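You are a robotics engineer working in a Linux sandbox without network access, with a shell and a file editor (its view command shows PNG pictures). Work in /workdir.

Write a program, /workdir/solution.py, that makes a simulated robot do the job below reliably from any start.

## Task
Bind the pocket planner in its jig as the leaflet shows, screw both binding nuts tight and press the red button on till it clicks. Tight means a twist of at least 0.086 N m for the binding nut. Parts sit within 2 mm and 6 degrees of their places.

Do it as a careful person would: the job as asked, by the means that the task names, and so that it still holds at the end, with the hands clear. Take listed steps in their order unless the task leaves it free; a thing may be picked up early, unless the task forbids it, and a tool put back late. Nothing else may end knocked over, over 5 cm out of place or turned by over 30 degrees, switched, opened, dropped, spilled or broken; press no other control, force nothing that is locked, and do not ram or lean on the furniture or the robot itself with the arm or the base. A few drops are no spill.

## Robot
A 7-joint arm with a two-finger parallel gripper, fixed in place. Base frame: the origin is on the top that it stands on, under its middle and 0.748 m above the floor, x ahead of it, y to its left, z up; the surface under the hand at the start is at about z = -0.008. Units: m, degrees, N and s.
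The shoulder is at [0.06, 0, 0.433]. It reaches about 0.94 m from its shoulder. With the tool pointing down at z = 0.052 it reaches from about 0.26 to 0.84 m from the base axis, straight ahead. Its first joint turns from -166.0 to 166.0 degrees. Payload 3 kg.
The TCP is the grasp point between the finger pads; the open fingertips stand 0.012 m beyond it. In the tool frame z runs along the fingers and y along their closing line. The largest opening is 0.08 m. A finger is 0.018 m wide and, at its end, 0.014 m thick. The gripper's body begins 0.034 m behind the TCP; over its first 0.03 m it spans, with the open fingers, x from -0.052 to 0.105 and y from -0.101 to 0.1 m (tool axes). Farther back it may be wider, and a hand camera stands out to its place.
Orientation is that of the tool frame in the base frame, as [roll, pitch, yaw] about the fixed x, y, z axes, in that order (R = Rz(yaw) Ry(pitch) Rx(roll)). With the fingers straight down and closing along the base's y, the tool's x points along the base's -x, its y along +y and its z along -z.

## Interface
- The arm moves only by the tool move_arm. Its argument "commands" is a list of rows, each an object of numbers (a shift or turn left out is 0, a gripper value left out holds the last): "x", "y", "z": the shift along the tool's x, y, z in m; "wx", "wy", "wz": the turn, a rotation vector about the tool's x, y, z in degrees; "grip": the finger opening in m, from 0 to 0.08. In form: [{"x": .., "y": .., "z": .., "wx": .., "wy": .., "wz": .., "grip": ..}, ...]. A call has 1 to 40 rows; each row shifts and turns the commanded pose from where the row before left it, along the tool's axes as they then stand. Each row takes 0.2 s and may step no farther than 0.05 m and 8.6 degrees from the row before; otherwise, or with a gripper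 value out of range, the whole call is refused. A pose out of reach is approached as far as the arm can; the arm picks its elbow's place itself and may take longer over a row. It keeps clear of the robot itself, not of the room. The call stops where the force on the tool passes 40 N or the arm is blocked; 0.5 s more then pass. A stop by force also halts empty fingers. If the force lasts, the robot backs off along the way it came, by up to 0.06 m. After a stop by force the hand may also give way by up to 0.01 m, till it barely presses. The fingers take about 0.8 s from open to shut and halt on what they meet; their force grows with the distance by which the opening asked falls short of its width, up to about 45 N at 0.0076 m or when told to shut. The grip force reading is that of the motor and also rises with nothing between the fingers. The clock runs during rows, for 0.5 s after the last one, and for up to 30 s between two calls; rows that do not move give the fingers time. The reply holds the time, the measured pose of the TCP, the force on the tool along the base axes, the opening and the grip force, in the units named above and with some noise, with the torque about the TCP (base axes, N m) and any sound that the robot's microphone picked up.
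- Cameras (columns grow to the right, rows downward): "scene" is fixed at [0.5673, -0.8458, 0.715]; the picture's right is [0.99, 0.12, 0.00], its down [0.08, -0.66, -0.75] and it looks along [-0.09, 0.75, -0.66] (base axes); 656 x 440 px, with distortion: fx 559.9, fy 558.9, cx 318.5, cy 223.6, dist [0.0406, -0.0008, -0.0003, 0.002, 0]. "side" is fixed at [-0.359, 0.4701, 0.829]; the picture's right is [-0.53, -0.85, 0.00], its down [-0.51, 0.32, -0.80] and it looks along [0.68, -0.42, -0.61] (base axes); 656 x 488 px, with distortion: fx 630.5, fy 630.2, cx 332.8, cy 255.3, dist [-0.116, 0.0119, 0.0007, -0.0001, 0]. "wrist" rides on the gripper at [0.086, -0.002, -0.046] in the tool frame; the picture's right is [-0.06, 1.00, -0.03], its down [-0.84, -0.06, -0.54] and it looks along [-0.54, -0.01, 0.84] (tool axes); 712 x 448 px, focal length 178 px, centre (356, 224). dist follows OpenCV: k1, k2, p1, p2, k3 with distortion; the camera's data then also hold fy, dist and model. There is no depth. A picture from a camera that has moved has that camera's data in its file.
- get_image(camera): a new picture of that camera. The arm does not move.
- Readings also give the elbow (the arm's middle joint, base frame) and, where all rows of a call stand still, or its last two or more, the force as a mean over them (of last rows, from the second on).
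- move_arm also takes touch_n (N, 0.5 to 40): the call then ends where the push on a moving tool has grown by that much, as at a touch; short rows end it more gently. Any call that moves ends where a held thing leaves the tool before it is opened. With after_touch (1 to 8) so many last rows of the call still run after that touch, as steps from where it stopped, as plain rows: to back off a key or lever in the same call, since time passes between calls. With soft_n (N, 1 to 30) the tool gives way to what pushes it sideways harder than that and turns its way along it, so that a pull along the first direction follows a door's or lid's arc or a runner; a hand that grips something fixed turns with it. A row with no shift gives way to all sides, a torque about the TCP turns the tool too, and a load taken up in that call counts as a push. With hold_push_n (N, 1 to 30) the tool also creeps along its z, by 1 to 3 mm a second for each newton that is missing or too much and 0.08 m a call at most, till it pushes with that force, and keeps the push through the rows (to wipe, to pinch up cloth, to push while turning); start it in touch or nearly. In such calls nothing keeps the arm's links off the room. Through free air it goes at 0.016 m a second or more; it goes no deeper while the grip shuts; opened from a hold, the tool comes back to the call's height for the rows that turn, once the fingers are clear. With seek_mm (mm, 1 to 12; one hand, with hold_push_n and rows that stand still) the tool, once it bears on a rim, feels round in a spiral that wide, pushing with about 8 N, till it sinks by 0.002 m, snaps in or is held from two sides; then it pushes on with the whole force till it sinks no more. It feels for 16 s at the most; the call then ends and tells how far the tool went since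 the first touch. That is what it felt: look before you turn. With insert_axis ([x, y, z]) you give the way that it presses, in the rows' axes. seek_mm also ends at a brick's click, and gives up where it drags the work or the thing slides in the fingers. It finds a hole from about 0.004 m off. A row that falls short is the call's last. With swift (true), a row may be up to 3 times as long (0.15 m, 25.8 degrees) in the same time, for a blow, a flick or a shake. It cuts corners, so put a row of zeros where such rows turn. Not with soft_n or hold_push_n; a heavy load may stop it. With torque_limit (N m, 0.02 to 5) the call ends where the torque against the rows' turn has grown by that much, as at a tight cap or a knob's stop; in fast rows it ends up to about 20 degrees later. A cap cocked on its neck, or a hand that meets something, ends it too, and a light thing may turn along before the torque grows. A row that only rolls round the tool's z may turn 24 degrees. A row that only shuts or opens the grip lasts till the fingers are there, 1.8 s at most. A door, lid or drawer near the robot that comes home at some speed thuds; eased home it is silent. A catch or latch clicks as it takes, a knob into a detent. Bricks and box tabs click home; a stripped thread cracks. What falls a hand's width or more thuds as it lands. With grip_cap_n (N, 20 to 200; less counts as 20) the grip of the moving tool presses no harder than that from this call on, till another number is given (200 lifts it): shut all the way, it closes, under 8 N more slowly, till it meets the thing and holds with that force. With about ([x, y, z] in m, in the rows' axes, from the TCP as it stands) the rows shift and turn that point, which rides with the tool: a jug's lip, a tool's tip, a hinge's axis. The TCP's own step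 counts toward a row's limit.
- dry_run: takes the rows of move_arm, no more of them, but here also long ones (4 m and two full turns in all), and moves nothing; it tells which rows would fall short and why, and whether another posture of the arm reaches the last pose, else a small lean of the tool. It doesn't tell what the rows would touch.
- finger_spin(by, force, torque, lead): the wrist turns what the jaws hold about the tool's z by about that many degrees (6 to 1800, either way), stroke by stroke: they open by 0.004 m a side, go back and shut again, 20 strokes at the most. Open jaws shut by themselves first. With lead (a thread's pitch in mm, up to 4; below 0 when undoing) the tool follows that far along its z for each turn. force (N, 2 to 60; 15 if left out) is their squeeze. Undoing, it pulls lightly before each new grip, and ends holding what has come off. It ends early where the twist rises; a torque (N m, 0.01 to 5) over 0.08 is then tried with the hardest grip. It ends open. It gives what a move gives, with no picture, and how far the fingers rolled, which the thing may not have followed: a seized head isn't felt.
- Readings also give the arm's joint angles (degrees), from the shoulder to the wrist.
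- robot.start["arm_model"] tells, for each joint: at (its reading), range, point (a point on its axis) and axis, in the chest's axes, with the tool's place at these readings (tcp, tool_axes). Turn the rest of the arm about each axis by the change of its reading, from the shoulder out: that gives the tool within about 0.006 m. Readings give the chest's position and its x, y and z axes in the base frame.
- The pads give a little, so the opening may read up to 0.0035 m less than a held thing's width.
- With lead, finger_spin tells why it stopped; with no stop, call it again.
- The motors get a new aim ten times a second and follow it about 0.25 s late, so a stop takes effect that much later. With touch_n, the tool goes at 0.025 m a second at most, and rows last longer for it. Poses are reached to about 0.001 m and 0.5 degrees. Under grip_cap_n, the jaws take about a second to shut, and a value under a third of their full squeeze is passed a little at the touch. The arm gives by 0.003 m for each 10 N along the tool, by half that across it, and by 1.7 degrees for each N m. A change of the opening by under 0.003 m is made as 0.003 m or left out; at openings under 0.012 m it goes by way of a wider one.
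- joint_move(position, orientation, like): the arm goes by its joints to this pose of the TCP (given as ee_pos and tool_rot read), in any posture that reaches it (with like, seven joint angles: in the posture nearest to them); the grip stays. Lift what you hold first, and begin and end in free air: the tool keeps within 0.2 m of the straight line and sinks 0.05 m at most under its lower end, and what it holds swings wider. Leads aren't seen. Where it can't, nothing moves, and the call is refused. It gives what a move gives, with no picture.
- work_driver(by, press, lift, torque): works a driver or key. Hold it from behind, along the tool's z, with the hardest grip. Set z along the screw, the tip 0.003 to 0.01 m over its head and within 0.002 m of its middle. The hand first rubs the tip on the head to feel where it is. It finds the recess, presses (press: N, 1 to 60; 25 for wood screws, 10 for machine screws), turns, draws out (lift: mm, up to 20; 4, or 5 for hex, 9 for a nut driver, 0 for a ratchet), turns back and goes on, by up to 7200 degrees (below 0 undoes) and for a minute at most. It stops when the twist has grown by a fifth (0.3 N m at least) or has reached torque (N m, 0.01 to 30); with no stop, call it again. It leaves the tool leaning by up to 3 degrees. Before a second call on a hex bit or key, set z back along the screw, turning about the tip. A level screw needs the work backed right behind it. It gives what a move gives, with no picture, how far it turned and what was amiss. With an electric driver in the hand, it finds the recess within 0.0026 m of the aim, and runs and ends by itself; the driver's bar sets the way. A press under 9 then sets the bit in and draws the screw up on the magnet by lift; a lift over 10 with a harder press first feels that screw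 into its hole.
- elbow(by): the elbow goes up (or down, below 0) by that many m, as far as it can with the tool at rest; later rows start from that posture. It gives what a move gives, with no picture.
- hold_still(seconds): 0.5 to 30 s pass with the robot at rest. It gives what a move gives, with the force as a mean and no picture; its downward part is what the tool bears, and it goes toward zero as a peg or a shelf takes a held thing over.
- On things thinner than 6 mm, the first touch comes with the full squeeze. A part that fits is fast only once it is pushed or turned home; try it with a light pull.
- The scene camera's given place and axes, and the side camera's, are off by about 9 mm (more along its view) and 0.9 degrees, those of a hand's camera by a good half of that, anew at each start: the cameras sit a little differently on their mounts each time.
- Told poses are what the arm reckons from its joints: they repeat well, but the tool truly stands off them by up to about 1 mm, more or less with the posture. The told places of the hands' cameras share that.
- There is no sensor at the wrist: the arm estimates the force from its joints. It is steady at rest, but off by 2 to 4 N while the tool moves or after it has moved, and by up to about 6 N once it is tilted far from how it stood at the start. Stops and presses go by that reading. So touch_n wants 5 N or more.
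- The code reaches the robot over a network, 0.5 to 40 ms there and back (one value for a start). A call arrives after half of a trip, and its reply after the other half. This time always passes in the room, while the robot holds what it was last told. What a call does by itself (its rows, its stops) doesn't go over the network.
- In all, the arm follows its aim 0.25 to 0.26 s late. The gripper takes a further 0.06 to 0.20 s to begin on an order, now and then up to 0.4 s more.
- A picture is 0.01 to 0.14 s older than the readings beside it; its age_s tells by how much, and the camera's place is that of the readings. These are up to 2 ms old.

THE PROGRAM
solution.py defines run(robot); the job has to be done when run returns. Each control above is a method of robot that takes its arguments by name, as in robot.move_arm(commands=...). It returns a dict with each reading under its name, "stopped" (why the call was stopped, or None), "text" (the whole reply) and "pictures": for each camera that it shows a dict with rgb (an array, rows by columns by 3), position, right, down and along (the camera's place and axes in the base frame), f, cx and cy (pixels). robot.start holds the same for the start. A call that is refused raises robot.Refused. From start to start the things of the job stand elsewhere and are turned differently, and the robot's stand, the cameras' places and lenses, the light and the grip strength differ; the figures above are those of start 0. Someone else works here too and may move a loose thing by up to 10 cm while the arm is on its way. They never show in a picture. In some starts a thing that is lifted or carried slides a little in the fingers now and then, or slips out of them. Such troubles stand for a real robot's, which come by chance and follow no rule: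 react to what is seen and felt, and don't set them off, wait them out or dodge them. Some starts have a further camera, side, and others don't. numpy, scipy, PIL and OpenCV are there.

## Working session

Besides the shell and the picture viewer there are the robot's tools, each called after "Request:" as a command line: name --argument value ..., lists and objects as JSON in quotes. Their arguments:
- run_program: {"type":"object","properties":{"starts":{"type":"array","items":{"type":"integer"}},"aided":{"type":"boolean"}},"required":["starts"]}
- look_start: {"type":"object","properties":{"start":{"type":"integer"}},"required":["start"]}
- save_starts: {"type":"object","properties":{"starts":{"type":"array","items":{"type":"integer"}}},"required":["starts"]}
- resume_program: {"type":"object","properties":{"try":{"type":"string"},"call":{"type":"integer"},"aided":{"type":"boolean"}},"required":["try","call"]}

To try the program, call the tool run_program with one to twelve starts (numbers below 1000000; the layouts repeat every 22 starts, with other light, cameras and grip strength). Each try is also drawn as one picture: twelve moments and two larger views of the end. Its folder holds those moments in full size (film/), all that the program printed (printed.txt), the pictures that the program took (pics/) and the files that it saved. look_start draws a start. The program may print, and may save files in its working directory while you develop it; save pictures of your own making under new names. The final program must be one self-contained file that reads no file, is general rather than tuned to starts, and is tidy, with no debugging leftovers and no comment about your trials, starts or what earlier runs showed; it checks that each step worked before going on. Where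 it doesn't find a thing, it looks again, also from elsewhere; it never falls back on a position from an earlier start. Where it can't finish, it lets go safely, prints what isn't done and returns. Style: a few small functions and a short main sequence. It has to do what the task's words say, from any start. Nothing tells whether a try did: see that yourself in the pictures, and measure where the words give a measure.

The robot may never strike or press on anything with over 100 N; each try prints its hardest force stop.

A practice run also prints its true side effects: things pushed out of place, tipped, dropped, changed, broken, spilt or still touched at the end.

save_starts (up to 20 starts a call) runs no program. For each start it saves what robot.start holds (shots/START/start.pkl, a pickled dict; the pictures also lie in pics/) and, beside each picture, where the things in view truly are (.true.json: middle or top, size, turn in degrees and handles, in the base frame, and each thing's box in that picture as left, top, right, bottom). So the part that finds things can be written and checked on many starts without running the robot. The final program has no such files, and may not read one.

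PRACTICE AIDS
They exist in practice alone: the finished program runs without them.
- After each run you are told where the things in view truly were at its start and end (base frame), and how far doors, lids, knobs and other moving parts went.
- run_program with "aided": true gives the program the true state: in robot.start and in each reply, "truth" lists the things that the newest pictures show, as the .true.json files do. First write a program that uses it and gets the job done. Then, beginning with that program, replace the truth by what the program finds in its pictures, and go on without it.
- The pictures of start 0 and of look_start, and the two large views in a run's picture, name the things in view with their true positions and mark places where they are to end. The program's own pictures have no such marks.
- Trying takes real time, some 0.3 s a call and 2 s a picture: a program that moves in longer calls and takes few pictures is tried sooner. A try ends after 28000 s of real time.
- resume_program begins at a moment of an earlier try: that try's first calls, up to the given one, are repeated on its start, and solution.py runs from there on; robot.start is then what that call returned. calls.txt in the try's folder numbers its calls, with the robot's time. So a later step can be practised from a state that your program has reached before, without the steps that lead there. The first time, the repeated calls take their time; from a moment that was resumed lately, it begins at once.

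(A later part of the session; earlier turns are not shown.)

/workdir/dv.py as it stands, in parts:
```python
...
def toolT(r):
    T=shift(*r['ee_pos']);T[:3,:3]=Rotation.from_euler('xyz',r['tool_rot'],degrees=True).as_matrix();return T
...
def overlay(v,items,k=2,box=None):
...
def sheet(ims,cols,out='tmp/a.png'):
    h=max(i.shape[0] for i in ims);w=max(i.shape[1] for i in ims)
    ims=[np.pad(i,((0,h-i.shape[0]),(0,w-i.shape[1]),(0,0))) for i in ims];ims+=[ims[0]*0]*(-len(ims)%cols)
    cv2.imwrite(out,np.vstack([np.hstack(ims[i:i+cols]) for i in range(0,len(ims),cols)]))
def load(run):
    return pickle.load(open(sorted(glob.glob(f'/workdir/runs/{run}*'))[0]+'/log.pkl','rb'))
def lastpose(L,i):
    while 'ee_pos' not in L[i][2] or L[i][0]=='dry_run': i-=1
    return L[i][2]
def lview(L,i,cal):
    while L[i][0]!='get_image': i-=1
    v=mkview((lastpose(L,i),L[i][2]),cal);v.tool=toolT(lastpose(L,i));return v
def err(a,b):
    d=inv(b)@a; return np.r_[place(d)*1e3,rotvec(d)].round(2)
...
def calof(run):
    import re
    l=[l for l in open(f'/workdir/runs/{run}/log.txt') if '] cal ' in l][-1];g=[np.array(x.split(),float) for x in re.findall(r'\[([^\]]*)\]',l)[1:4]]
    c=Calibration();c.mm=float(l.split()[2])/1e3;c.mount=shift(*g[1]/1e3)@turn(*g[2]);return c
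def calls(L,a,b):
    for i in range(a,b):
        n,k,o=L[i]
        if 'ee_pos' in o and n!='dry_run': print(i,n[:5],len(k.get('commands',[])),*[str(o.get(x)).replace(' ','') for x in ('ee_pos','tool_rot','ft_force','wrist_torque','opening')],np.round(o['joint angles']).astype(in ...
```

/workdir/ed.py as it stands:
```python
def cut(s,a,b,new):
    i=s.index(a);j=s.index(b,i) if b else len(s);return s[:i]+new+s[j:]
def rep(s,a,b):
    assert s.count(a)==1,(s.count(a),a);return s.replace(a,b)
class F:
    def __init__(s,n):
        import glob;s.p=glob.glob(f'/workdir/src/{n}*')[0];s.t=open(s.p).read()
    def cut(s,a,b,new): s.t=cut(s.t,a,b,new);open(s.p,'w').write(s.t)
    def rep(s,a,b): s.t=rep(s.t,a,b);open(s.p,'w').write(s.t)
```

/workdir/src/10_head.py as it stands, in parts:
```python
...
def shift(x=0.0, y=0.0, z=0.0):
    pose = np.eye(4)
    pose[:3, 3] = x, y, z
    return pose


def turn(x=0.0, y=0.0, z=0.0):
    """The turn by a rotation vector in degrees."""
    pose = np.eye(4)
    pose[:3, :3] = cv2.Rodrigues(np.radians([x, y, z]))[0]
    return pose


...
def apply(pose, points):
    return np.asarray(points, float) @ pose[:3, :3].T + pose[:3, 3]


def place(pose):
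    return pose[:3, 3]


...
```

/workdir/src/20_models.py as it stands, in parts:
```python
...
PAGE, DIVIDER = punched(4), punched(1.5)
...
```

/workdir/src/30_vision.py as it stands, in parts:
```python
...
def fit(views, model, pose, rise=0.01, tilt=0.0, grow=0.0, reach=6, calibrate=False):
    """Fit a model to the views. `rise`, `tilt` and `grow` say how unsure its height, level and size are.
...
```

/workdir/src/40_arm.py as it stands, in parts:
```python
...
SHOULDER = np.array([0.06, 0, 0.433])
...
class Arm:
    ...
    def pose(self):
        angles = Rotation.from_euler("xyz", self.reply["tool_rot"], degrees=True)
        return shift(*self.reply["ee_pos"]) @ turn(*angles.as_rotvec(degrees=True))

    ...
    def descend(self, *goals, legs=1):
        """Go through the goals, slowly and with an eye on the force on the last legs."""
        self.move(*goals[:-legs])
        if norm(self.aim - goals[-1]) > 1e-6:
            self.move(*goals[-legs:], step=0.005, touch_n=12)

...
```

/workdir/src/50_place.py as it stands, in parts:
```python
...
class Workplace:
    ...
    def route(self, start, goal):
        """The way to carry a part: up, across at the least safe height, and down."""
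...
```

View /workdir/tmp/a.png

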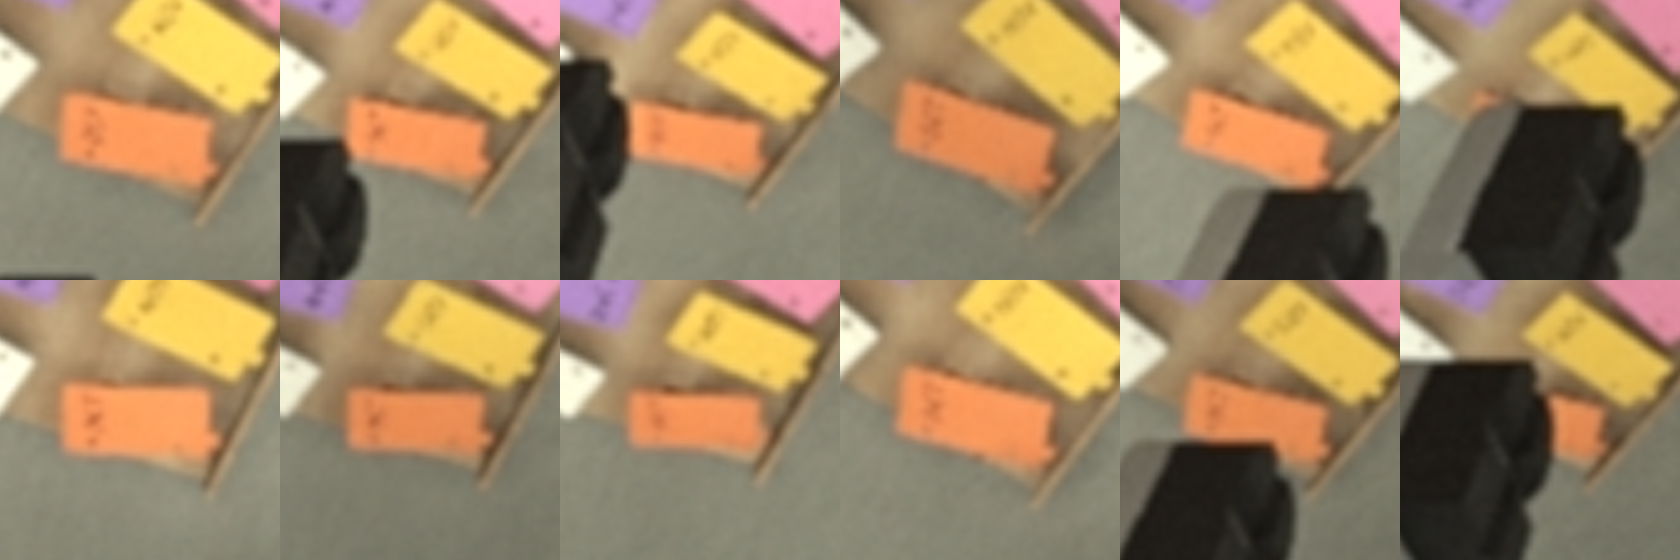

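```bash
cd /workdir; cat lg.sh; ./lg.sh 038_start111 72 112 200; echo; ./lg.sh 038_start111 351 420 260
```

```text
#!/bin/sh
# lg.sh RUN from to [width]
awk -v a=$2 -v b=$3 '{n=substr($1,2)+0} /^\[/ && n>=a && n<=b' runs/$1/log.txt | sed 's/ @.*//' | grep -vE 'settle|as much as|  jig |lined|check|\] st |STATE' | sed -E 's/ +/ /g; s/(side|offset|lean|roll|skew)=//g' | cut -c1-${4:-140}
[72] change inf
[72] == page block
[77] recognise 0 [(195, 0, 0)]
[77] tray 0 [-0.7 -0.52 0.2 ] 0.7775 0.7798
[79] plan Grasp(-90, 0, 0, 0) 2 r 0.3798 tilt [-0.14 0.86] z 16.65 
[85] hover [-0.31 0.52 -1.23 -1.19 -0.27 -0. ] 0.9836 0.8833
[90] held [-0.75 0.06 -0.25 0.36 0.08 -0.47] 0.9675 0.9636
[97] held [ 0.24 0.41 -0.04 -0.05 -0.05 0.13] 0.9675 0.9636
[98] lower left 1.125 height 4.713
[99] held [-0.11 -0.47 0.24 -0.03 -0. -0.06] 0.9426 0.6182
[99] down [ 0.26 0.27 2. -0.05 -0.11 -0.12]
[103] change 0.7996823
[108] STOP move_arm stopped in row 4: the force on the tool passed its limit at 40 N (the readings are from after the stop); the commanded pose is now the measured one [-0.9, -1.1, -1.7]
[111] tamp 1.218
[111] == pink divider

[351] change 1.6657596
[351] == page block
[356] recognise 0 [(195, 0, 0), (125, 0, 10)]
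[356] tray 0 [-0.33 -2.84 0.44] 0.6146 0.5566
[358] plan Grasp(-90, -23, -10, 0) 2 r 0.1923 tilt [-0.35 -0.27] z 16.35 
[364] hover [-0.53 0.21 -1.24 0.07 -0.19 0.08] 0.9861 0.902
[370] held [ 1.05 -19.08 -8.07 -23.6 -1.21 -2.18] 0.8378 1
[377] held [-7.38 -4.12 1.83 1.49 1.29 4.82] 0.4747 0.7083
[380] held [ 2.04 -0.78 -0.04 -0.06 0.19 1.43] 0.3958 0.5333
[380] TROUBLE the page block is not seen in the fingers
[386] STOP move_arm stopped in row 28: the arm was blocked (forearm on something outside); the commanded pose is now the measured one [-1.3, -3.3, 0.4]
[393] change 0.025521375
[393] == page block
[398] recognise 0 [(185, 25, 0)]
[398] tray 0 [-1.55 7.77 0.6 ] 0.4827 0.5173
[400] plan Grasp(-90, 0, 0, 0) 2 r 0.3714 tilt [-0.28 -0.13] z 16.42 
[406] hover [ 0.16 0.71 -0.78 -0.15 -0.36 -0.07] 0.9918 0.8833
[411] held [ 0.46 -0.32 -0.58 0.2 -0.1 -0.13] 0.9187 0.9636
[416] held [-0.34 0.25 0.25 0.01 0.06 0.01] 0.9516 0.9636
[417] lower left 0.6196 height 25.94
[418] held [-0.09 0.37 -0.1 -0.16 0.09 0.02] 0.936 0.6727
[418] down [ 0.04 0.36 0.87 -0.04 0.26 0.18]
```

```bash
cd /workdir && cat > tmp/q1.py <<'E'
from dv import *
L=load('038_start111');calls(L,351,392)
E
PYTHONPATH=$PYTHONPATH:. python3 tmp/q1.py
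```

```text
351 move_ 1 [0.5576,-0.0958,0.1225] [179.8,-12.2,-140.1] [-1.0,-2.9,0.3] [0.45,0.07,-0.18] 0.0799 [ -6  30  -3 128 -15  31 -36] 
352 move_ 3 [0.5572,-0.0959,0.18] [179.8,-12.1,-140.1] [0.8,-0.2,-2.9] [0.16,0.19,0.02] 0.0799 [ -7  22  -2 130 -13  37 -38] 
353 joint 0 [0.3923,0.1853,0.1806] [179.9,-24.9,-151.0] [0.9,-5.4,-0.9] [0.66,0.22,-0.31] 0.0799 [ 32  14  -2 142   1  49  -1] 
354 move_ 5 [0.3406,0.1552,0.1152] [179.9,-24.9,-151.0] [-0.4,-2.5,-0.2] [0.49,0.19,0.01] 0.0799 [ 31  19  -2 151   1  35  -1] 
358 move_ 4 [0.3925,0.1846,0.1806] [179.9,-24.9,-151.0] [-3.1,-4.2,-1.9] [0.49,-0.09,-0.14] 0.0799 [ 31  14  -2 142   1  49  -1] 
359 joint 0 [0.3906,0.188,0.1798] [179.4,9.7,30.1] [0.1,-2.1,-0.1] [0.31,0.16,-0.02] 0.0799 [   9    8   19  153   -8   29 -175] 
360 move_ 6 [0.3017,0.1376,0.1] [179.3,9.8,30.0] [0.3,-3.1,-0.5] [0.47,0.2,-0.13] 0.0799 [  19   18    3  166  -28    6 -160] 
361 move_ 10 [0.2811,0.1249,0.0692] [179.3,9.8,30.0] [-0.1,-2.6,-1.2] [0.41,0.12,-0.06] 0.0799 [  30   27   -8  166  -32   -3 -156] 
362 move_ 1 [0.2809,0.1252,0.0692] [179.8,9.7,30.2] [0.2,-2.9,-0.9] [0.4,0.12,-0.07] 0.066 [  29   27   -8  166  -33   -3 -156] 
364 move_ 12 [0.2513,0.1071,0.0345] [179.8,9.7,30.2] [0.3,-2.6,-0.2] [0.51,0.36,-0.13] 0.066 [  38   38  -15  167  -30  -16 -156] 
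365 move_ 11 [0.2494,0.1055,0.0225] [179.8,9.7,30.2] [1.4,-1.6,0.0] [0.26,0.28,-0.02] 0.066 [  37   41  -12  166  -24  -18 -160] 
366 move_ 1 [0.2495,0.1056,0.0226] [179.7,9.7,30.1] [1.2,-1.4,-0.2] [0.31,0.28,-0.03] 0.0568 [  37   41  -12  166  -24  -18 -160] 
367 move_ 32 [0.5037,-0.1405,0.1636] [179.7,9.8,-140.3] [1.1,-1.8,-0.6] [0.29,0.21,0.04] 0.0568 [-11  18  -4 144  37  16 -90] 
368 move_ 16 [0.5035,-0.1404,0.0967] [179.7,9.8,-140.3] [1.2,-1.1,-0.8] [0.1,0.25,0.11] 0.0568 [-19  30   5 139  46   8 -99] 
370 move_ 6 [0.512,-0.1329,0.1] [178.7,33.2,-138.4] [-0.5,-2.7,-1.9] [0.22,-0.1,-0.02] 0.0568 [ -60   38   40  136   75    8 -145] 
371 move_ 3 [0.5119,-0.1327,0.1787] [178.7,33.3,-138.4] [1.3,-2.4,-1.1] [0.31,0.23,-0.06] 0.0568 [ -59   21   40  143   68   18 -130] 
372 joint 0 [0.5118,-0.1326,0.1797] [178.9,33.8,-138.4] [1.1,-1.9,-1.5] [0.19,0.16,-0.05] 0.0568 [ -71   25   51  144   61   14 -126] 
373 move_ 4 [0.5126,-0.1322,0.1012] [178.9,33.7,-138.4] [1.2,-3.0,-0.7] [0.28,0.14,0.11] 0.0568 [ -70   44   48  138   62    2 -137] 
374 move_ 4 [0.5125,-0.132,0.0877] [178.8,33.6,-138.4] [1.4,-4.1,5.5] [0.33,0.22,-0.03] 0.0568 [ -70   47   48  137   61    0 -138] 
375 move_ 4 [0.5124,-0.1321,0.0874] [178.9,33.7,-138.4] [-0.6,-2.1,-1.1] [0.22,0.08,-0.07] 0.0568 [ -70   48   48  137   61    0 -138] 
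377 move_ 4 [0.5191,-0.134,0.0859] [-179.6,31.8,-142.2] [-1.4,-3.7,0.2] [0.35,0.0,0.14] 0.0568 [ -72   52   52  136   63   -9 -138] 
378 move_ 4 [0.5188,-0.1344,0.0861] [-179.6,31.8,-142.2] [0.1,-3.9,0.9] [0.43,0.13,0.06] 0.0568 [ -72   52   52  136   63   -9 -138] 
380 hold_ 0 [0.5188,-0.1344,0.0861] [-179.6,31.8,-142.2] [0.1,-3.8,0.9] [0.42,0.13,0.06] 0.0568 [ -72   52   52  136   63   -9 -138] 
381 move_ 33 [0.4249,0.0811,0.1621] [179.6,16.3,89.1] [0.0,-3.9,-1.0] [0.34,0.07,0.03] 0.0568 [ 36  32 -12 123 165 -33 -51] 
382 hold_ 0 [0.4249,0.081,0.162] [179.6,16.4,89.1] [0.0,-3.8,-0.9] [0.33,0.07,0.02] 0.0568 [ 36  32 -12 123 164 -33 -51] 
383 move_ 40 [0.4249,0.0796,0.1166] [179.6,16.4,89.1] [-0.8,-3.1,-1.0] [0.33,0.11,-0.06] 0.0568 [ 27  38  -1 122 151 -30 -36] 
384 move_ 40 [0.4255,0.0788,0.071] [179.7,16.4,89.1] [-0.5,-2.7,0.0] [0.36,0.1,0.05] 0.0568 [ 28  45   0 120 147 -26 -31] 
385 move_ 40 [0.4275,0.0801,0.0436] [179.4,16.2,89.1] [-1.3,-3.3,0.4] [0.41,0.02,-0.02] 0.0568 [ 29  49  -1 118 145 -24 -28] stopped in row 28: the arm was blocked (forearm on something
386 move_ 1 [0.4274,0.08,0.0436] [179.4,16.2,89.1] [-1.4,-3.4,0.6] [0.42,0.01,-0.02] 0.0647 [ 29  49  -1 118 145 -24 -28] 
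387 move_ 3 [0.4277,0.0799,0.0885] [179.3,16.2,89.1] [-0.5,-1.8,-1.3] [0.11,0.14,-0.21] 0.0647 [ 26  42   1 121 146 -28 -30] 
388 move_ 1 [0.4278,0.0799,0.0886] [179.4,16.2,89.1] [-0.5,-1.9,-1.2] [0.12,0.13,-0.21] 0.0647 [ 26  42   1 121 146 -28 -30] 
389 move_ 5 [0.4295,0.0799,0.1648] [179.1,16.2,89.2] [-1.1,-3.6,-1.9] [0.34,0.19,-0.07] 0.0647 [ 35  32 -12 123 164 -33 -51] 
390 joint 0 [0.5579,-0.0958,0.1801] [179.8,-12.0,-140.4] [-0.3,-1.9,-1.3] [0.27,0.39,-0.16] 0.0647 [ -5  22  -4 130 -12  37 -39] 
391 move_ 4 [0.5582,-0.0958,0.1225] [179.9,-12.0,-140.1] [-0.4,-4.0,-1.3] [0.38,0.12,-0.04] 0.0647 [ -4  30  -5 128 -13  31 -37] 
```

```bash
cd /workdir && cat > tmp/q1.py <<'E'
from dv import *
r='038_start111';L=load(r);c=calof(r)
ims=[]
for k in 363,369,376,379:
    v=lview(L,k,c);ims.append(v.rgb[40:400,130:590,::-1].copy())
    t=min([t for t in L[k][2]['truth'] if t['name']=='page block'],key=lambda t:norm(np.array(t['centre'])-place(v.tool)));print(k,{a:b for a,b in t.items() if a!='box'},apply(inv(v.tool),t['centre'])*1e3)
sheet(ims,4)
E
PYTHONPATH=$PYTHONPATH:. python3 tmp/q1.py
```

```text
363 {'name': 'page block', 'centre': [0.227, 0.094, 0.012], 'size': [0.058, 0.103, 0.004], 'yaw': 121.0, 'tilt': 0, 'foot_top_z': [0.01, 0.014]} [-51.751  -0.381  66.875]
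369 {'name': 'page block', 'centre': [0.523, -0.123, 0.086], 'size': [0.058, 0.103, 0.004], 'yaw': -51.0, 'tilt': 0, 'foot_top_z': [0.083, 0.088]} [-23.915   0.853  14.994]
376 {'name': 'page block', 'centre': [0.533, -0.113, 0.087], 'size': [0.058, 0.103, 0.004], 'yaw': -48.0, 'tilt': 22, 'foot_top_z': [0.065, 0.109]} [-23.144   0.3    15.925]
379 {'name': 'page block', 'centre': [0.541, -0.117, 0.085], 'size': [0.058, 0.103, 0.004], 'yaw': -53.0, 'tilt': 20, 'foot_top_z': [0.065, 0.105]} [-23.392   0.252  15.797]
```

View /workdir/tmp/a.png

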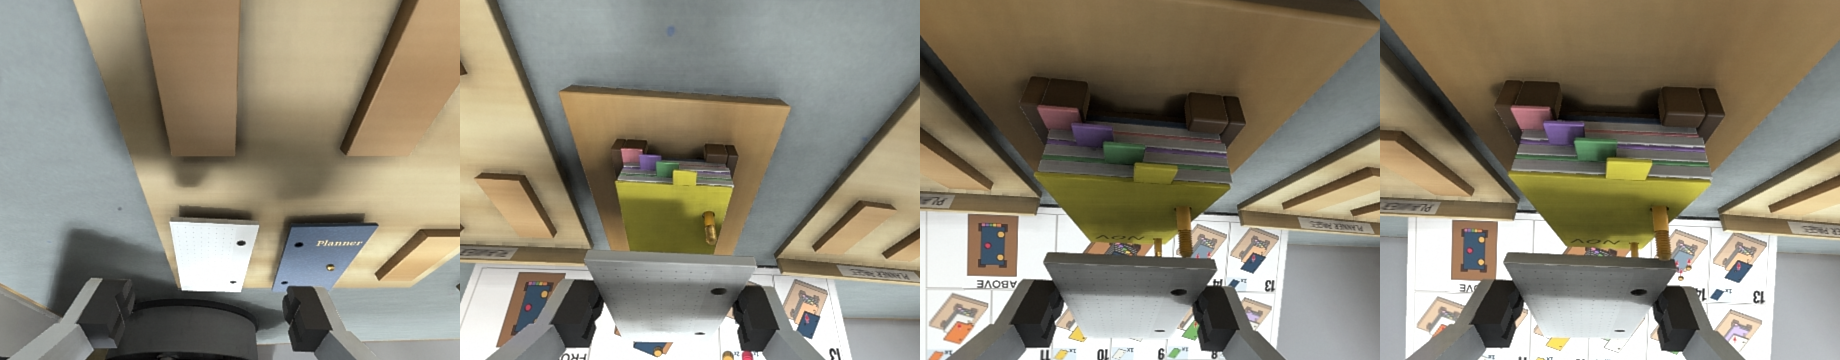

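```bash
cd /workdir && cat > tmp/q1.py <<'E'
from dv import *
r='038_start111';L=load(r);c=calof(r)
v=lview(L,369,c);hand=v.tool
p=shift(.523,-.123,.084)@turn(z=-51);held=inv(hand)@p
ims=[]
f=fit([v],PAGE,p,tilt=5);print(err(f.pose,p),f[1:]);ims.append(overlay(v,[(PAGE,f.pose)],3,(640,420)))
best=None
for slide, dip in product((0, 0.008, -0.008), (0, 12, -12, 24, -24)):
    o=fit([v], PAGE, hand @ shift(slide) @ turn(y=dip) @ held, tilt=15, reach=12);print(slide,dip,err(o.pose,p),np.round(o[1:],2))
    if abs(err(o.pose,p)[3])>15 and (best is None or o.body>best.body): best=o
ims.append(overlay(v,[(PAGE,best.pose)],3,(640,420)))
sheet(ims,2)
E
PYTHONPATH=$PYTHONPATH:. python3 tmp/q1.py; grep -h "  held " runs/03[68]_*/log.txt | awk 'NF>9' | python3 -c "
import sys,re,numpy as np
R=[]
for l in sys.stdin:
    g=re.findall(r'\[([^\]]*)\]',l)
    if len(g)==2: R.append([*map(float,g[1].split()),*map(float,l.split(']')[-1].split())])
R=np.array(R);print(len(R),np.percentile(R[:,6],[0,1,2,5,10,50]));np.set_printoptions(suppress=True,linewidth=200,precision=2)
print(R[(abs(R[:,3])>5)|(R[:,6]<.75)|(abs(R[:,1])>4)])
"
```

```text
[ 0.79  0.3  -0.41 -0.01 -0.12  0.05] (np.float64(0.6864406779661016), np.float64(0.9166666666666666), np.float64(0.7530120481927711))
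0 0 [ 0.79  0.3  -0.41 -0.01 -0.11  0.06] [0.69 0.92 0.75]
0 12 [  2.82 -13.52   1.43 -10.46   2.1    8.32] [0.6  0.44 0.55]
0 -12 [-0.4   8.67  5.33 12.54  4.43  4.99] [0.46 0.24 0.4 ]
0 24 [ -1.46  -5.69 -10.37 -23.45   0.31  -1.12] [0.57 0.25 0.44]
0 -24 [-2.43  9.08 10.94 25.42 -4.76 -5.83] [0.38 0.2  0.32]
0.008 0 [ 1.36 -4.02 -0.54  1.33  1.19  0.94] [0.52 0.52 0.52]
0.008 12 [ 0.18 -0.48 -6.58 -7.19  0.19  0.51] [0.49 0.48 0.49]
0.008 -12 [ 1.77 -0.62  2.33 12.53 11.69  7.68] [0.3  0.25 0.28]
0.008 24 [  2.67 -20.13  -8.49 -23.72  -1.02  -0.93] [0.81 1.   0.88]
0.008 -24 [ 3.45 -8.74 12.5  24.83 -3.38 -3.36] [0.15 0.34 0.23]
-0.008 0 [ 0.41  4.95 -0.36 -1.31 -1.09 -0.82] [0.73 0.5  0.66]
-0.008 12 [ -2.44  -7.27   1.12 -12.48  -1.41  -6.85] [0.5  0.92 0.58]
-0.008 -12 [-0.44  9.5   5.44 13.16  4.14  5.  ] [0.46 0.19 0.38]
-0.008 24 [ 11.15  -9.27  -5.85 -26.21  -1.42   3.18] [0.   0.51 0.51]
-0.008 -24 [ -2.62  -3.01  17.93  20.31  -9.58 -12.05] [0.49 0.33 0.46]
969 [0.       0.70418  0.748592 0.8021   0.83658  0.9271  ]
[[ -0.86   4.31   0.48  -1.66  -0.42  -0.6    0.8    0.68]
 [ 10.06  15.85 -16.3  -12.9   -0.56  -4.06   0.98   1.  ]
 [  2.35 -19.31   2.61   1.1   -1.23 -12.04   0.86   1.  ]
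 [  8.13   7.82   0.07   0.31  -0.26  -9.93   0.75   1.  ]
 [ -0.02  -0.11  -0.02  -0.51   0.52   0.38   0.75   0.91]
 [ -0.02   0.33  -0.1    0.09   0.02   0.01   0.74   0.5 ]
 [  0.18  -0.12  -0.1    0.02   0.33  -0.01   0.71   0.53]
 [ -0.02  -1.15   0.64   0.54   0.82   0.11   0.73   0.62]
 [  0.38  -1.55  -8.21 -15.28  -0.39  -0.22   0.98   0.9 ]
 [  6.48  -9.37 -12.54 -16.67  -1.41  -5.08   0.84   1.  ]
 [ -5.39  11.48   1.24   0.54  -0.06   0.18   0.88   1.  ]
 [  1.5   -4.67   0.43   0.    -0.16   0.64   0.83   1.  ]
 [ -0.06  -1.94  15.17  17.99   0.31   0.1    0.94   0.67]
 [  0.01  -1.93   0.64   0.16  -0.19   0.01   0.73   0.33]
 [  0.13   0.31  -0.3    0.05  -0.07   0.03   0.71   0.52]
 [ -0.8   -0.03   0.96   0.68  -2.46   0.31   0.71   0.52]
 [  0.93   6.91  -0.04   4.25  -1.49  -3.64   0.58   0.46]
 [ -0.72  -8.9   -0.65  -5.83   1.77   3.34   0.85   0.73]
 [ -0.64  -0.17  -0.16  -0.1    0.2    1.03   0.7    0.62]
 [  7.18 -25.56  -7.37 -24.41  -3.13 -18.47   0.76   0.1 ]
 [ -4.28   0.12   0.6    0.16   0.68   5.51   0.     0.82]
 [  1.59   0.88  -0.83  -1.83   2.24   3.22   0.47   0.41]
 [  1.05 -19.08  -8.07 -23.6   -1.21  -2.18   0.84   1.  ]
 [ -7.38  -4.12   1.83   1.49   1.29   4.82   0.47   0.71]
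 [  2.04  -0.78  -0.04  -0.06   0.19   1.43   0.4    0.53]
 [  7.47   8.52 -15.08 -12.95  -0.79  -4.37   0.88   0.9 ]
 [  4.34  14.91  -0.34   0.53  -0.07  -0.92   0.65   0.79]
 [ -2.54 -11.16   0.45  -0.33   0.18  -0.45   0.8    0.96]
 [  2.52  -6.76   0.22  -0.22   0.09   2.12   0.78   0.85]
 [  8.96 -15.67   0.52  -0.71   0.71   9.55   0.45   1.  ]
 [-13.29 -11.97  -1.23  -1.52  -1.08  41.86   0.62   0.9 ]
 [  0.11   0.22  -0.18  -0.06   0.04   0.     0.71   0.6 ]
 [ -0.06  -0.22  -3.2   -6.49   0.07  -0.09   0.91   0.62]
 [ -0.03   0.01  -6.12  -9.9    0.13  -0.06   0.82   0.81]
 [  0.44   1.81  -0.36   1.01   0.37   0.37   0.71   0.4 ]
 [  0.1    0.55   1.03   2.48  -1.01  -0.21   0.63   0.3 ]
 [  0.17  -0.02  -0.04  -0.26   0.49   0.07   0.72   0.32]]
```

View /workdir/tmp/a.png

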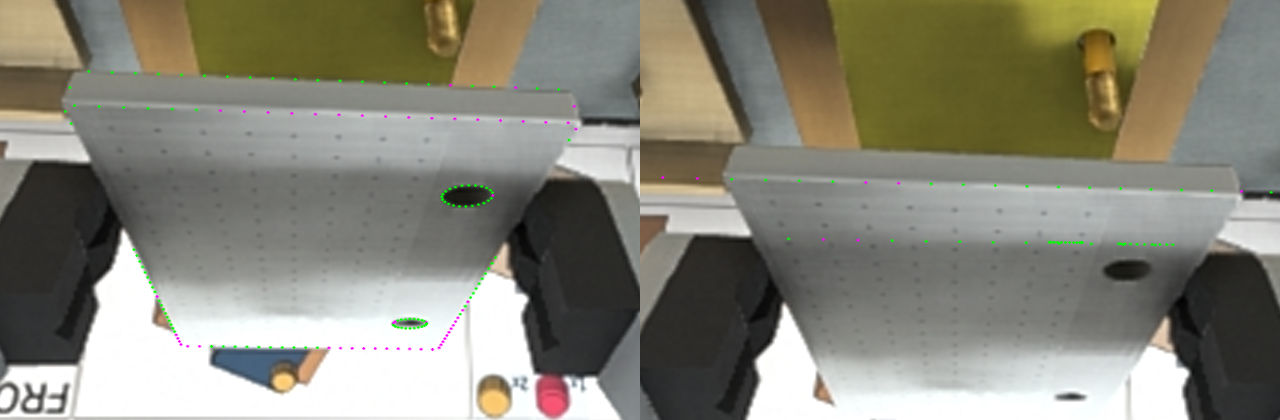

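```bash
cd /workdir && cat > tmp/p1.py <<'E'
from ed import F
f=F('60')
f.rep('''            if other.body > max(found.body + 0.1, 0.75) and abs(other.pose[:3, 0] @ hand[:3, 1]) > 0.96:
''','''            edge_on = (inv(other.pose) @ view.pose)[2, 3] < 0.016
            if other.body > max(found.body + 0.1, 0.75) and abs(other.pose[:3, 0] @ hand[:3, 1]) > 0.96 and not edge_on:
''')
f=F('50')
f.rep('''        self.arm.descend(*self.route(self.arm.aim, goal), legs=2)
        if self.arm.twisted:''','''        if not self.arm.twisted:
            self.arm.descend(*self.route(self.arm.aim, goal), legs=2)
        if self.arm.twisted:''')
f.rep("found.detail < 0.35 for _, found, _ in chosen[2:]","found.detail < 0.55 - 0.06 * len(views) for _, found, _ in chosen[2:]")
E
PYTHONPATH=$PYTHONPATH:. python3 tmp/p1.py
cat > tmp/q1.py <<'E'
from dv import *
L=load('038_start111');calls(L,103,111)
print();L=load('038_start112');calls(L,248,266)
E
PYTHONPATH=$PYTHONPATH:. python3 tmp/q1.py; ./lg.sh 038_start112 238 290 200; ./lg.sh 038_start114 639 720 160
```

```text
103 move_ 1 [0.558,-0.0959,0.1223] [-179.9,-11.9,-140.3] [1.4,-4.0,-1.3] [0.46,0.3,-0.22] 0.0 [ 27  36 -33 128  21  32 -61] 
104 move_ 4 [0.5152,-0.1157,0.1022] [-179.9,-0.1,-140.1] [3.2,-2.9,-1.7] [0.45,0.45,-0.11] 0.0 [ 10  31 -18 138  36  15 -81] 
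105 move_ 8 [0.5156,-0.116,0.072] [-179.9,-0.1,-140.1] [0.2,-1.4,-0.1] [0.37,0.01,-0.05] 0.0 [  7  36 -14 135  41  12 -84] 
106 move_ 40 [0.5153,-0.1153,0.0428] [-179.9,-0.1,-140.1] [-0.2,-3.2,0.3] [0.35,0.1,0.07] 0.0 [  3  41 -10 132  42  10 -86] stopped in row 27: the force on the tool changed by as much 
107 move_ 20 [0.5205,-0.1149,0.0431] [-179.8,-0.1,-139.9] [-0.9,-1.1,-1.7] [0.33,-0.02,0.07] 0.0 [  4  41 -10 132  42  10 -86] stopped in row 4: the force on the tool passed its limit at 
108 move_ 1 [0.5202,-0.115,0.0474] [-179.8,-0.1,-139.9] [0.8,-2.7,-2.3] [0.42,0.14,-0.14] 0.0 [  4  41 -11 132  42  10 -85] 
109 move_ 31 [0.5193,-0.115,0.0431] [-179.8,-0.1,-140.0] [0.5,-2.1,0.6] [0.22,0.25,0.04] 0.0 [  3  41 -10 132  42  10 -86] stopped in row 5: the force on the tool changed by as much a
110 move_ 4 [0.5188,-0.115,0.1029] [-179.8,-0.1,-139.9] [0.9,-3.8,-2.9] [0.54,0.1,-0.1] 0.0 [ 10  32 -18 137  36  16 -80] 

248 move_ 9 [0.5882,0.2995,0.0672] [-176.5,20.4,-64.7] [-0.8,-0.2,-0.7] [0.01,-0.11,0.27] 0.08 [   8   49   19  111   17   21 -110] 
249 move_ 1 [0.5882,0.2996,0.0671] [-176.5,20.4,-64.7] [-0.8,-0.2,-0.8] [0.0,-0.12,0.25] 0.0668 [   8   49   19  111   17   21 -110] 
251 move_ 9 [0.5909,0.2962,0.0332] [-176.1,20.1,-64.6] [-1.2,1.4,-0.5] [-0.04,-0.16,0.22] 0.0668 [   9   54   18  108   18   19 -112] 
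252 move_ 11 [0.5902,0.3,0.0224] [-176.1,20.1,-64.6] [-0.8,1.2,-0.8] [0.14,-0.03,0.16] 0.0668 [   9   56   18  106   18   18 -112] 
253 move_ 1 [0.5902,0.3,0.0223] [-176.1,20.1,-64.6] [-0.8,1.2,-0.7] [0.14,-0.02,0.16] 0.0584 [   9   56   18  106   18   18 -112] 
254 move_ 26 [0.4515,0.0514,0.1003] [-176.2,20.1,131.1] [-0.8,1.3,-0.9] [-0.15,0.08,0.11] 0.0584 [ 22  38   8 135 104 -26 -29] 
255 move_ 3 [0.4525,0.0517,0.1801] [-176.2,20.1,131.1] [-0.5,0.6,-2.1] [-0.16,-0.07,-0.05] 0.0584 [ 13  27  15 134 122 -33 -51] 
256 move_ 2 [0.4523,0.0517,0.18] [-176.2,20.1,131.1] [-0.5,0.5,-2.2] [-0.16,-0.07,-0.05] 0.0584 [ 13  27  15 134 122 -33 -51] 
257 move_ 4 [0.4519,0.0511,0.1006] [-176.2,20.1,131.2] [-0.3,1.2,-0.1] [-0.24,-0.01,0.11] 0.0584 [ 24  38   5 134 107 -25 -30] 
259 move_ 3 [0.4508,0.0519,0.1006] [-176.2,20.1,131.1] [0.2,0.5,-0.2] [-0.06,-0.09,0.12] 0.0584 [ 25  38   5 134 107 -25 -30] 
260 move_ 3 [0.4513,0.0526,0.1799] [-175.8,20.0,131.3] [0.3,1.1,-1.0] [-0.15,0.16,-0.08] 0.0584 [ 13  27  15 133 123 -33 -52] 
261 move_ 2 [0.4513,0.0526,0.1799] [-175.8,20.0,131.4] [0.4,1.1,-0.8] [-0.15,0.16,-0.08] 0.0584 [ 13  27  15 134 123 -33 -52] 
262 move_ 4 [0.4515,0.0521,0.1005] [-175.9,20.0,131.4] [-0.8,0.5,-1.2] [-0.14,-0.02,0.12] 0.0584 [ 24  38   5 134 108 -25 -32] 
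263 move_ 4 [0.4516,0.052,0.0861] [-175.9,20.0,131.4] [-0.5,1.4,0.6] [-0.19,0.04,0.22] 0.0584 [ 27  40   3 134 106 -23 -28] 
264 move_ 4 [0.4514,0.0534,0.086] [-175.9,20.0,131.4] [0.1,-0.4,-1.2] [-0.08,0.08,0.01] 0.0584 [ 27  40   3 133 106 -23 -28] 
265 move_ 4 [0.451,0.0521,0.0856] [-175.9,20.0,131.9] [-0.6,-0.5,-0.4] [0.09,-0.08,0.05] 0.0584 [ 27  40   3 134 104 -23 -28] 
[238] change 1.0736002
[238] == page block
[243] recognise 0 [(195, 0, 0)]
[243] tray 0 [-0.61 0.06 0.02] 0.6523 0.6523
[245] plan Grasp(-90, -23, -20, 4) 2 r 0.6134 tilt [-0.34 0.26] z 14.4 
[251] hover [-0.43 -0.51 -0.43 -0.29 -0.31 -0.03] 0.9863 0.9608
[256] Refused swing [12.9, 26.7, 15.1, 133.7, 122.3, -32.6, -51.4]
[256] Refused swing [12.9, 26.7, 15.1, 133.7, 122.3, -32.6, -51.4]
[256] staged [12.9, 26.7, 15.1, 133.7, 122.3, -32.6, -51.4]
[256] Refused swing [12.9, 26.7, 15.1, 133.7, 122.3, -32.6, -51.4]
[256] Refused swing [12.9, 26.7, 15.1, 133.7, 122.3, -32.6, -51.4]
[256] staged [12.9, 26.7, 15.1, 133.7, 122.3, -32.6, -51.4]
[256] Refused swing [12.9, 26.7, 15.1, 133.7, 122.3, -32.6, -51.4]
[256] Refused swing [12.9, 26.7, 15.1, 133.7, 122.3, -32.6, -51.4]
[256] staged [12.9, 26.7, 15.1, 133.7, 122.3, -32.6, -51.4]
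[259] held [ 0.23 0.44 -0.25 -0.02 0.16 -0.31] 0.8411 0.7917
[261] Refused swing [13.2, 26.8, 14.8, 133.4, 123.1, -32.9, -52.2]
[261] Refused swing [13.2, 26.8, 14.8, 133.4, 123.1, -32.9, -52.2]
[261] staged [13.2, 26.8, 14.8, 133.4, 123.1, -32.9, -52.2]
[261] Refused swing [13.2, 26.8, 14.8, 133.4, 123.1, -32.9, -52.2]
[261] Refused swing [13.2, 26.8, 14.8, 133.4, 123.1, -32.9, -52.2]
[261] staged [13.2, 26.8, 14.8, 133.4, 123.1, -32.9, -52.2]
[261] Refused swing [13.2, 26.8, 14.8, 133.4, 123.1, -32.9, -52.2]
[261] Refused swing [13.2, 26.8, 14.8, 133.4, 123.1, -32.9, -52.2]
[261] staged [13.2, 26.8, 14.8, 133.4, 123.1, -32.9, -52.2]
[268] held [-0.42 0.49 0.09 -0.05 -0.14 -0.12] 0.9074 0.75
[269] lower left 15.87 height 33.14
[271] lower left -0.4326 height 17.68
[272] held [ 7.47 8.52 -15.08 -12.95 -0.79 -4.37] 0.876 0.8958
[272] down [ 6.98 9.23 -11.2 -13.14 -1.04 -4.32]
[279] held [ 4.34 14.91 -0.34 0.53 -0.07 -0.92] 0.6508 0.7917
[284] held [ -2.54 -11.16 0.45 -0.33 0.18 -0.45] 0.8016 0.9583
[286] held [ 2.52 -6.76 0.22 -0.22 0.09 2.12] 0.7759 0.8542
[290] held [ 8.96 -15.67 0.52 -0.71 0.71 9.55] 0.4538 1
[639] sits [-1.48 2.97 2.39] 0.25 0.1263
[639] == binding nut
[648] fitting brass [550.42 245.44 -10.17] 0 0.9792 0.9246 0.9246 0
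[648] fitting red [494.33 212.78 -1.62] 0 0.9718 0.8821 0.8821 0
[648] found [550.42 245.44 -10.17] 0 -0.8498
[648] tray 1 [ 3.65 -0.26 -0.07] 0.5822 0.4469
[648] tray 2 [-0.24 0.64 -0.08] 0.9088 0.9202
[650] plan 3 30 0 -1.11e-13
[657] floor True 0.8723
[661] TROUBLE the fingers missed the binding nut
[669] sits [ 0.53 -1.7 2.86] 0.2083 0.08956
[669] == binding nut
[678] fitting brass [573.53 176.73 -9.92] 0 0.9455 0.9412 0.9412 0
[678] fitting red [494.53 212.8 -1.39] 0 0.9718 0.8814 0.8814 0
[686] fitting brass [573.3 176.75 -10.46] 0 0.9792 0.9315 0.9315 0
[686] fitting red [494.2 212.81 -2.37] 0 0.9481 0.913 0.913 0
[686] fitting brass [700.2 255.15 6.54] 0 0.3636 0.6352 0.7101 -101.2
[686] found [573.3 176.75 -10.46] 0 -1.139
[686] tray 1 [-0.85 0.52 0.38] 0.5735 0.6115
[686] tray 2 [-0.12 0.73 -0.21] 0.9737 0.9737
[688] plan 3 90 0 2.776e-14
[697] floor True 1.161
[702] goal -90 0
[704] held [-0.23 -0.02 14.3 ] [-0.02 -0.17 14.14] 0.3462 0.886
[709] mount 0.6668 [-1.5, 1.5, 1.8] [-0.41 -0.32 3.79 0.2 -0. -0.09]
[711] mount 4.249 [3.1, -0.9, -1.2] [ 0.24 0.34 7.49 0.1 -0. -0.09]
[716] sits [-1.03 0.41 1.82] 1 0.9424
```

```bash
cd /workdir && grep -n -i -m2 "refus" runs/038_start112/calls.txt | cut -c1-400; cat > tmp/q2.py <<'E'
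from dv import *
import glob
def met(hand):
    x, y, z = apply(inv(hand), SHOULDER);out, down = np.hypot(x, y) - 0.088, -z - 0.207
    return np.hypot(out,down),out/max(down,1e-3)
R=[]
for r in sorted(glob.glob('runs/038_*')+glob.glob('runs/036_*')):
    L=pickle.load(open(r+'/log.pkl','rb'))
    for i,(n,k,o) in enumerate(L):
        if n=='move_arm' and len(k['commands'])>8 and 'touch_n' not in k and 'hold_push_n' not in k:
            b=lastpose(L,i-1);T=toolT(b);M=[];P=[]
            if norm(np.array(b['ee_pos'])-o['ee_pos'])<.05: continue
            for c in k['commands']:
                T=T@shift(*[c.get(a,0) for a in 'xyz'])@turn(*[c.get(a,0) for a in('wx','wy','wz')]);M.append(met(T));P.append(T)
            R.append((r[5:],i,np.min(M,0),b['joint angles'],o['joint angles'],P))
    del L
pickle.dump(R,open('tmp/carries.pkl','wb'))
print(len(R))
for r,i,m,a,b,P in R:
    if abs(b[4])>55 or m[0]<.238 or m[1]<.76: print(r,i,m,np.round(a).astype(int),np.round(b).astype(int))
E
PYTHONPATH=$PYTHONPATH:. python3 tmp/q2.py
```

```text
444
036_start67 47 [0.244 1.72 ] [ -32    8   19  154   -8   26 -189] [   1   30  -23  161  -67   -7 -162]
036_start67 411 [0.23  1.195] [ 18   6  -6 158  18  18 -42] [-25  37  37 166  49 -23 -75]
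036_start67 417 [0.231 0.822] [-19  49  24 166  28 -33 -63] [ -2  33  -9 133  23  19 -73]
036_start68 184 [0.294 2.181] [ -8  29  -3 159  -5  13   8] [ 32  46   6 117 -65  27 -30]
036_start68 275 [0.322 0.891] [  10   56   18  106   18   18 -112] [ 22  38   8 133 107 -26 -32]
036_start68 422 [0.347 3.304] [-28  32   0 148 -21  35   5] [ 26  51  19 112 -78  51 -20]
036_start68 558 [0.235 1.098] [ -54    6    1  159   -1   14 -195] [ -34   34  -25  168  -37  -24 -188]
036_start72 47 [0.347 2.193] [  63   46    9  124  -34   12 -191] [ 98  32 -26 144  65  14  10]
036_start72 168 [0.237 1.187] [  23    7   24  158  -16   18 -118] [ 76  37 -34 165 -51 -23 -83]
036_start72 213 [0.348 2.381] [  70   70    3   68   -4   42 -131] [ 96  32 -23 144  62  13  12]
036_start72 236 [0.218 1.479] [  44    8  -15  154   17   28 -160] [  -3   36   37  165   69  -16 -209]
036_start72 242 [0.221 0.996] [  -2   50   30  167   38  -29 -186] [ 76  38  -2 124 151 -17 -80]
036_start72 446 [0.264 1.347] [  86   34  -16  162  -31  -17 -149] [ 94  33 -26 140  56  17  15]
036_start72 500 [0.324 1.852] [  82   33   -2  151  -16   -5 -127] [100  31 -23 144  61  13  17]
036_start74 125 [0.292 1.187] [   4   40   -6  158  -13  -18 -178] [-11  27 -16 149  57   9 -76]
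036_start74 408 [0.25  2.091] [-72   7   6 155 -24  24 -40] [-56  23 -17 161 -67   3  -1]
036_start74 417 [0.215 1.344] [ -62   31  -12  155 -117    3   48] [-52  26  14 145 -32  21  -1]
036_start77 387 [0.241 1.063] [ -46   41   -9  166  -16  -18 -175] [-28  38  33 144  88 -29 -24]
036_start77 468 [0.254 1.113] [ -39   40    4  165    2  -15 -168] [-26  37  30 144  88 -27 -24]
036_start77 804 [0.265 1.183] [ -91   43   -1  159  -22  -19 -188] [  3  28  -9 147  66   6  -5]
036_start77 837 [0.264 0.996] [-105   43   18  154  -12   -4 -189] [-40  43  34 126 125 -28 -76]
036_start77 868 [0.325 2.247] [ 19  52   2 107  -5  20 -99] [ 18  29 -19 148  63  10   4]
036_start77 908 [0.237 1.123] [  23   35  -17  167  -26  -23 -127] [ 13  30 -20 144  52  12  12]
036_start80 296 [0.31  0.773] [ 96  38 -18 154 -27   4 -15] [  39   47  -11  114 -114  -30 -132]
036_start81 325 [0.234 0.817] [  47   44  -13  167  -18  -32 -163] [ 14  30 -15 140  32  14 -78]
036_start83 45 [0.24  1.012] [-22   7  11 158  41  16  63] [-19  30  11 151 125   8 -22]
036_start87 256 [0.267 1.198] [   6   40    8  163    7  -11 -172] [ 29  40  27 131 104 -26 -52]
036_start87 348 [0.252 1.207] [   1   41   -8  164  -21  -16 -162] [ 29  39  28 132 102 -26 -50]
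036_start87 369 [0.244 0.642] [120  64 -50 136 149  16 -66] [ 38  47 -10 115 165 -33 -34]
036_start87 458 [0.369 2.64 ] [  72   71    3   67   -4   42 -105] [ 72  32 -24 141  56  15   2]
038_start110 342 [0.231 1.235] [ 36  41  -4 168  -4 -19  -3] [  6  35  -6 126  -8  27 -35]
038_start110 398 [0.232 0.787] [  10   46   -6  167  -13  -32 -195] [ 21  36 -16 134  36  11 -71]
038_start111 381 [0.265 0.782] [ -72   52   52  136   63   -9 -138] [ 36  32 -12 123 165 -33 -51]
038_start111 469 [0.232 0.829] [-18  49  23 166  27 -32 -60] [ -4  32  -8 133  20  19 -70]
038_start112 254 [0.321 0.901] [   9   56   18  106   18   18 -112] [ 22  38   8 135 104 -26 -29]
038_start112 307 [0.356 0.64 ] [ 52  56 -28 109 164 -33 -58] [  75   65  -54  106   91   63 -141]
038_start112 368 [0.238 1.185] [ -17   42  -14  167  -18  -20 -181] [ -6  38  29 135 101 -27 -38]
038_start116 51 [0.349 2.226] [  62   47   10  124  -36   12 -190] [ 97  32 -25 144  64  14  11]
038_start116 219 [0.349 2.384] [  70   70    3   68   -4   41 -132] [ 95  32 -23 144  61  14  13]
038_start116 252 [0.221 0.992] [   0   49   27  167   34  -28 -182] [ 76  38  -2 124 150 -17 -78]
038_start116 760 [0.265 1.328] [  87   34  -16  162  -30  -17 -150] [ 99  30 -22 145  59  13  19]
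038_start118 140 [0.293 1.222] [   4   39   -6  158  -11  -17 -179] [-10  27 -17 149  57   9 -76]
038_start118 358 [0.233 1.309] [  0  39   5 168   8 -18  -4] [-22  26 -12 146   3  17 -29]
038_start118 426 [0.235 0.809] [  6  46  18 166  23 -33  -8] [-31  26  -3 150  18   4 -44]
038_start118 486 [0.219 1.523] [ -71   30   -7  157 -106    5   48] [-62  27  22 144 -40  24   4]
038_start121 218 [0.242 1.055] [ -44   42  -11  166  -18  -18 -172] [-26  37  31 144  87 -27 -23]
038_start121 295 [0.254 1.126] [ -40   40    5  165    3  -16 -170] [-27  37  32 143  89 -27 -25]
038_start121 344 [0.245 0.821] [ -64   45  -13  165  -17  -31 -177] [ 14  26 -12 151  62   6   7]
038_start121 379 [0.283 1.273] [ -62   41  -10  153  -25  -16 -161] [ 12  28 -14 149  58   8   8]
038_start121 409 [0.323 2.259] [ 19  53   2 107  -4  21 -99] [ 18  29 -20 148  64  10   3]
038_start121 459 [0.237 1.123] [  24   35  -18  167  -28  -23 -126] [ 13  29 -20 144  51  12  12]
```

```bash
cd /workdir && for f in runs/03[4-8]_*/log.txt; do grep -H "Refused swing" $f | uniq -c | sed 's/runs.//; s/.log.txt//' | cut -c1-130; done | awk '{k=$2; if(k!=p)print; p=k}' | head -50; sed -n '255,262p' runs/038_start112/calls.txt | cut -c1-200; cat res.sh mkres.py; python3 -c "
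import pickle
L=pickle.load(open('shots/0/start.pkl','rb'));print(L['arm_model'])" | cut -c1-1500
```

```text
      6 038_start112:[256] Refused swing [12.9, 26.7, 15.1, 133.7, 122.3, -32.6, -51.4]
      6 038_start112:[261] Refused swing [13.2, 26.8, 14.8, 133.4, 123.1, -32.9, -52.2]
      6 038_start112:[370] Refused swing [-15.7, 28.6, 38.5, 133.1, 123.8, -32.7, -62.0]
      6 038_start112:[376] Refused swing [-13.4, 27.7, 35.9, 132.9, 125.9, -31.4, -64.0]
      6 038_start116:[255] Refused swing [62.8, 25.6, 12.1, 127.8, 147.0, -28.2, -78.2]
      1 038_start116:[261] Refused swing [92.2, 26.1, -11.1, 131.4, 141.6, -24.8, -63.9]
      1 038_start116:[262] Refused swing [64.6, 26.0, 20.0, 136.2, 116.8, -32.3, -40.9]
      1 038_start116:[263] Refused swing [64.6, 26.0, 19.9, 136.2, 116.9, -32.3, -40.9]
      6 038_start121:[220] Refused swing [-36.5, 26.8, 41.1, 137.5, 121.0, -31.2, -59.0]
      6 038_start121:[226] Refused swing [-36.6, 27.0, 40.9, 136.6, 122.7, -31.6, -60.6]
      6 038_start121:[297] Refused swing [-34.5, 26.4, 38.9, 136.6, 123.4, -30.8, -61.4]
      6 038_start121:[303] Refused swing [-32.3, 25.5, 35.8, 136.0, 126.7, -29.4, -64.3]
255 438.7 s move_arm
256 439.9 s move_arm
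257 441.2 s move_arm
258 441.2 s get_image
259 442.4 s move_arm
260 443.6 s move_arm
261 444.7 s move_arm
262 446.1 s move_arm
python3 mkres.py $1 029_start0 029_start2 029_start6 029_start16 029_start19 027_start20 029_start17 && python3 -c "import solution"
"""python3 mkres.py exp.py RUN... : build solution.py that restores the STATE of the RUN whose jig is nearest (aided)"""
import sys,glob
st=[[l for l in open(f'runs/{r}/log.txt') if 'STATE' in l][0].split('STATE ')[1].strip() for r in sys.argv[2:]]
src=''.join(open(f).read() for f in sorted(glob.glob('src/[0-8]*.py')))
src+=f'''
def restore(robot):
    work = Workplace(Arm(robot)); stacker = Stacker(work)
    work.arm.reply = robot.hold_still(seconds=0.5); work.arm.aim = work.arm.pose; work.arm.look()
    st = min([{",".join(st)}], key=lambda s: norm(np.array(s[0])[:3, 3] - truth_now('binding jig')['centre'] - [0, 0, .0115]))
    work.jig, work.leaflet, work.seat, work.arm.calibration.mount = map(np.array, st[:4])
    work.arm.calibration.mm, work.stack = st[4:6]
    return work, stacker
'''
open('solution.py','w').write(src+open(sys.argv[1]).read()+open('logwrap.py').read())
{'at': [24.98, -9.7, -41.96, 150.01, -10.61, 37.7, -8.13], 'range': [[-164.0, 164.0], [-99.0, 99.0], [-164.0, 164.0], [6.0, 174.0], [-164.0, 164.0], [-33.0, 179.0], [-209.0, 119.0]], 'point': [[0.06, 0.0, 0.0], [0.06, 0.0, 0.0], [0.0117, -0.0225, 0.3115], [0.0898, -0.047, 0.3219], [0.3837, -0.1044, 0.0677], [0.3837, -0.1044, 0.0677], [0.4708, -0.1168, -0.0393]], 'axis': [[0.0, 0.0, 1.0], [-0.4223, 0.9065, 0.0], [-0.1528, -0.0712, 0.9857], [0.2835, 0.9523, 0.1127], [0.6056, -0.0866, -0.7911], [0.1416, 0.9899, 0.0], [0.0002, 0.0, -1.0]], 'slides': [False, False, False, False, False, False, False], 'tcp': [0.4709, -0.1168, -0.1393], 'tool_axes': [[-1.0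, 0.0003, -0.0002], [0.0003, 1.0, 0.0], [0.0002, 0.0, -1.0]]}
```

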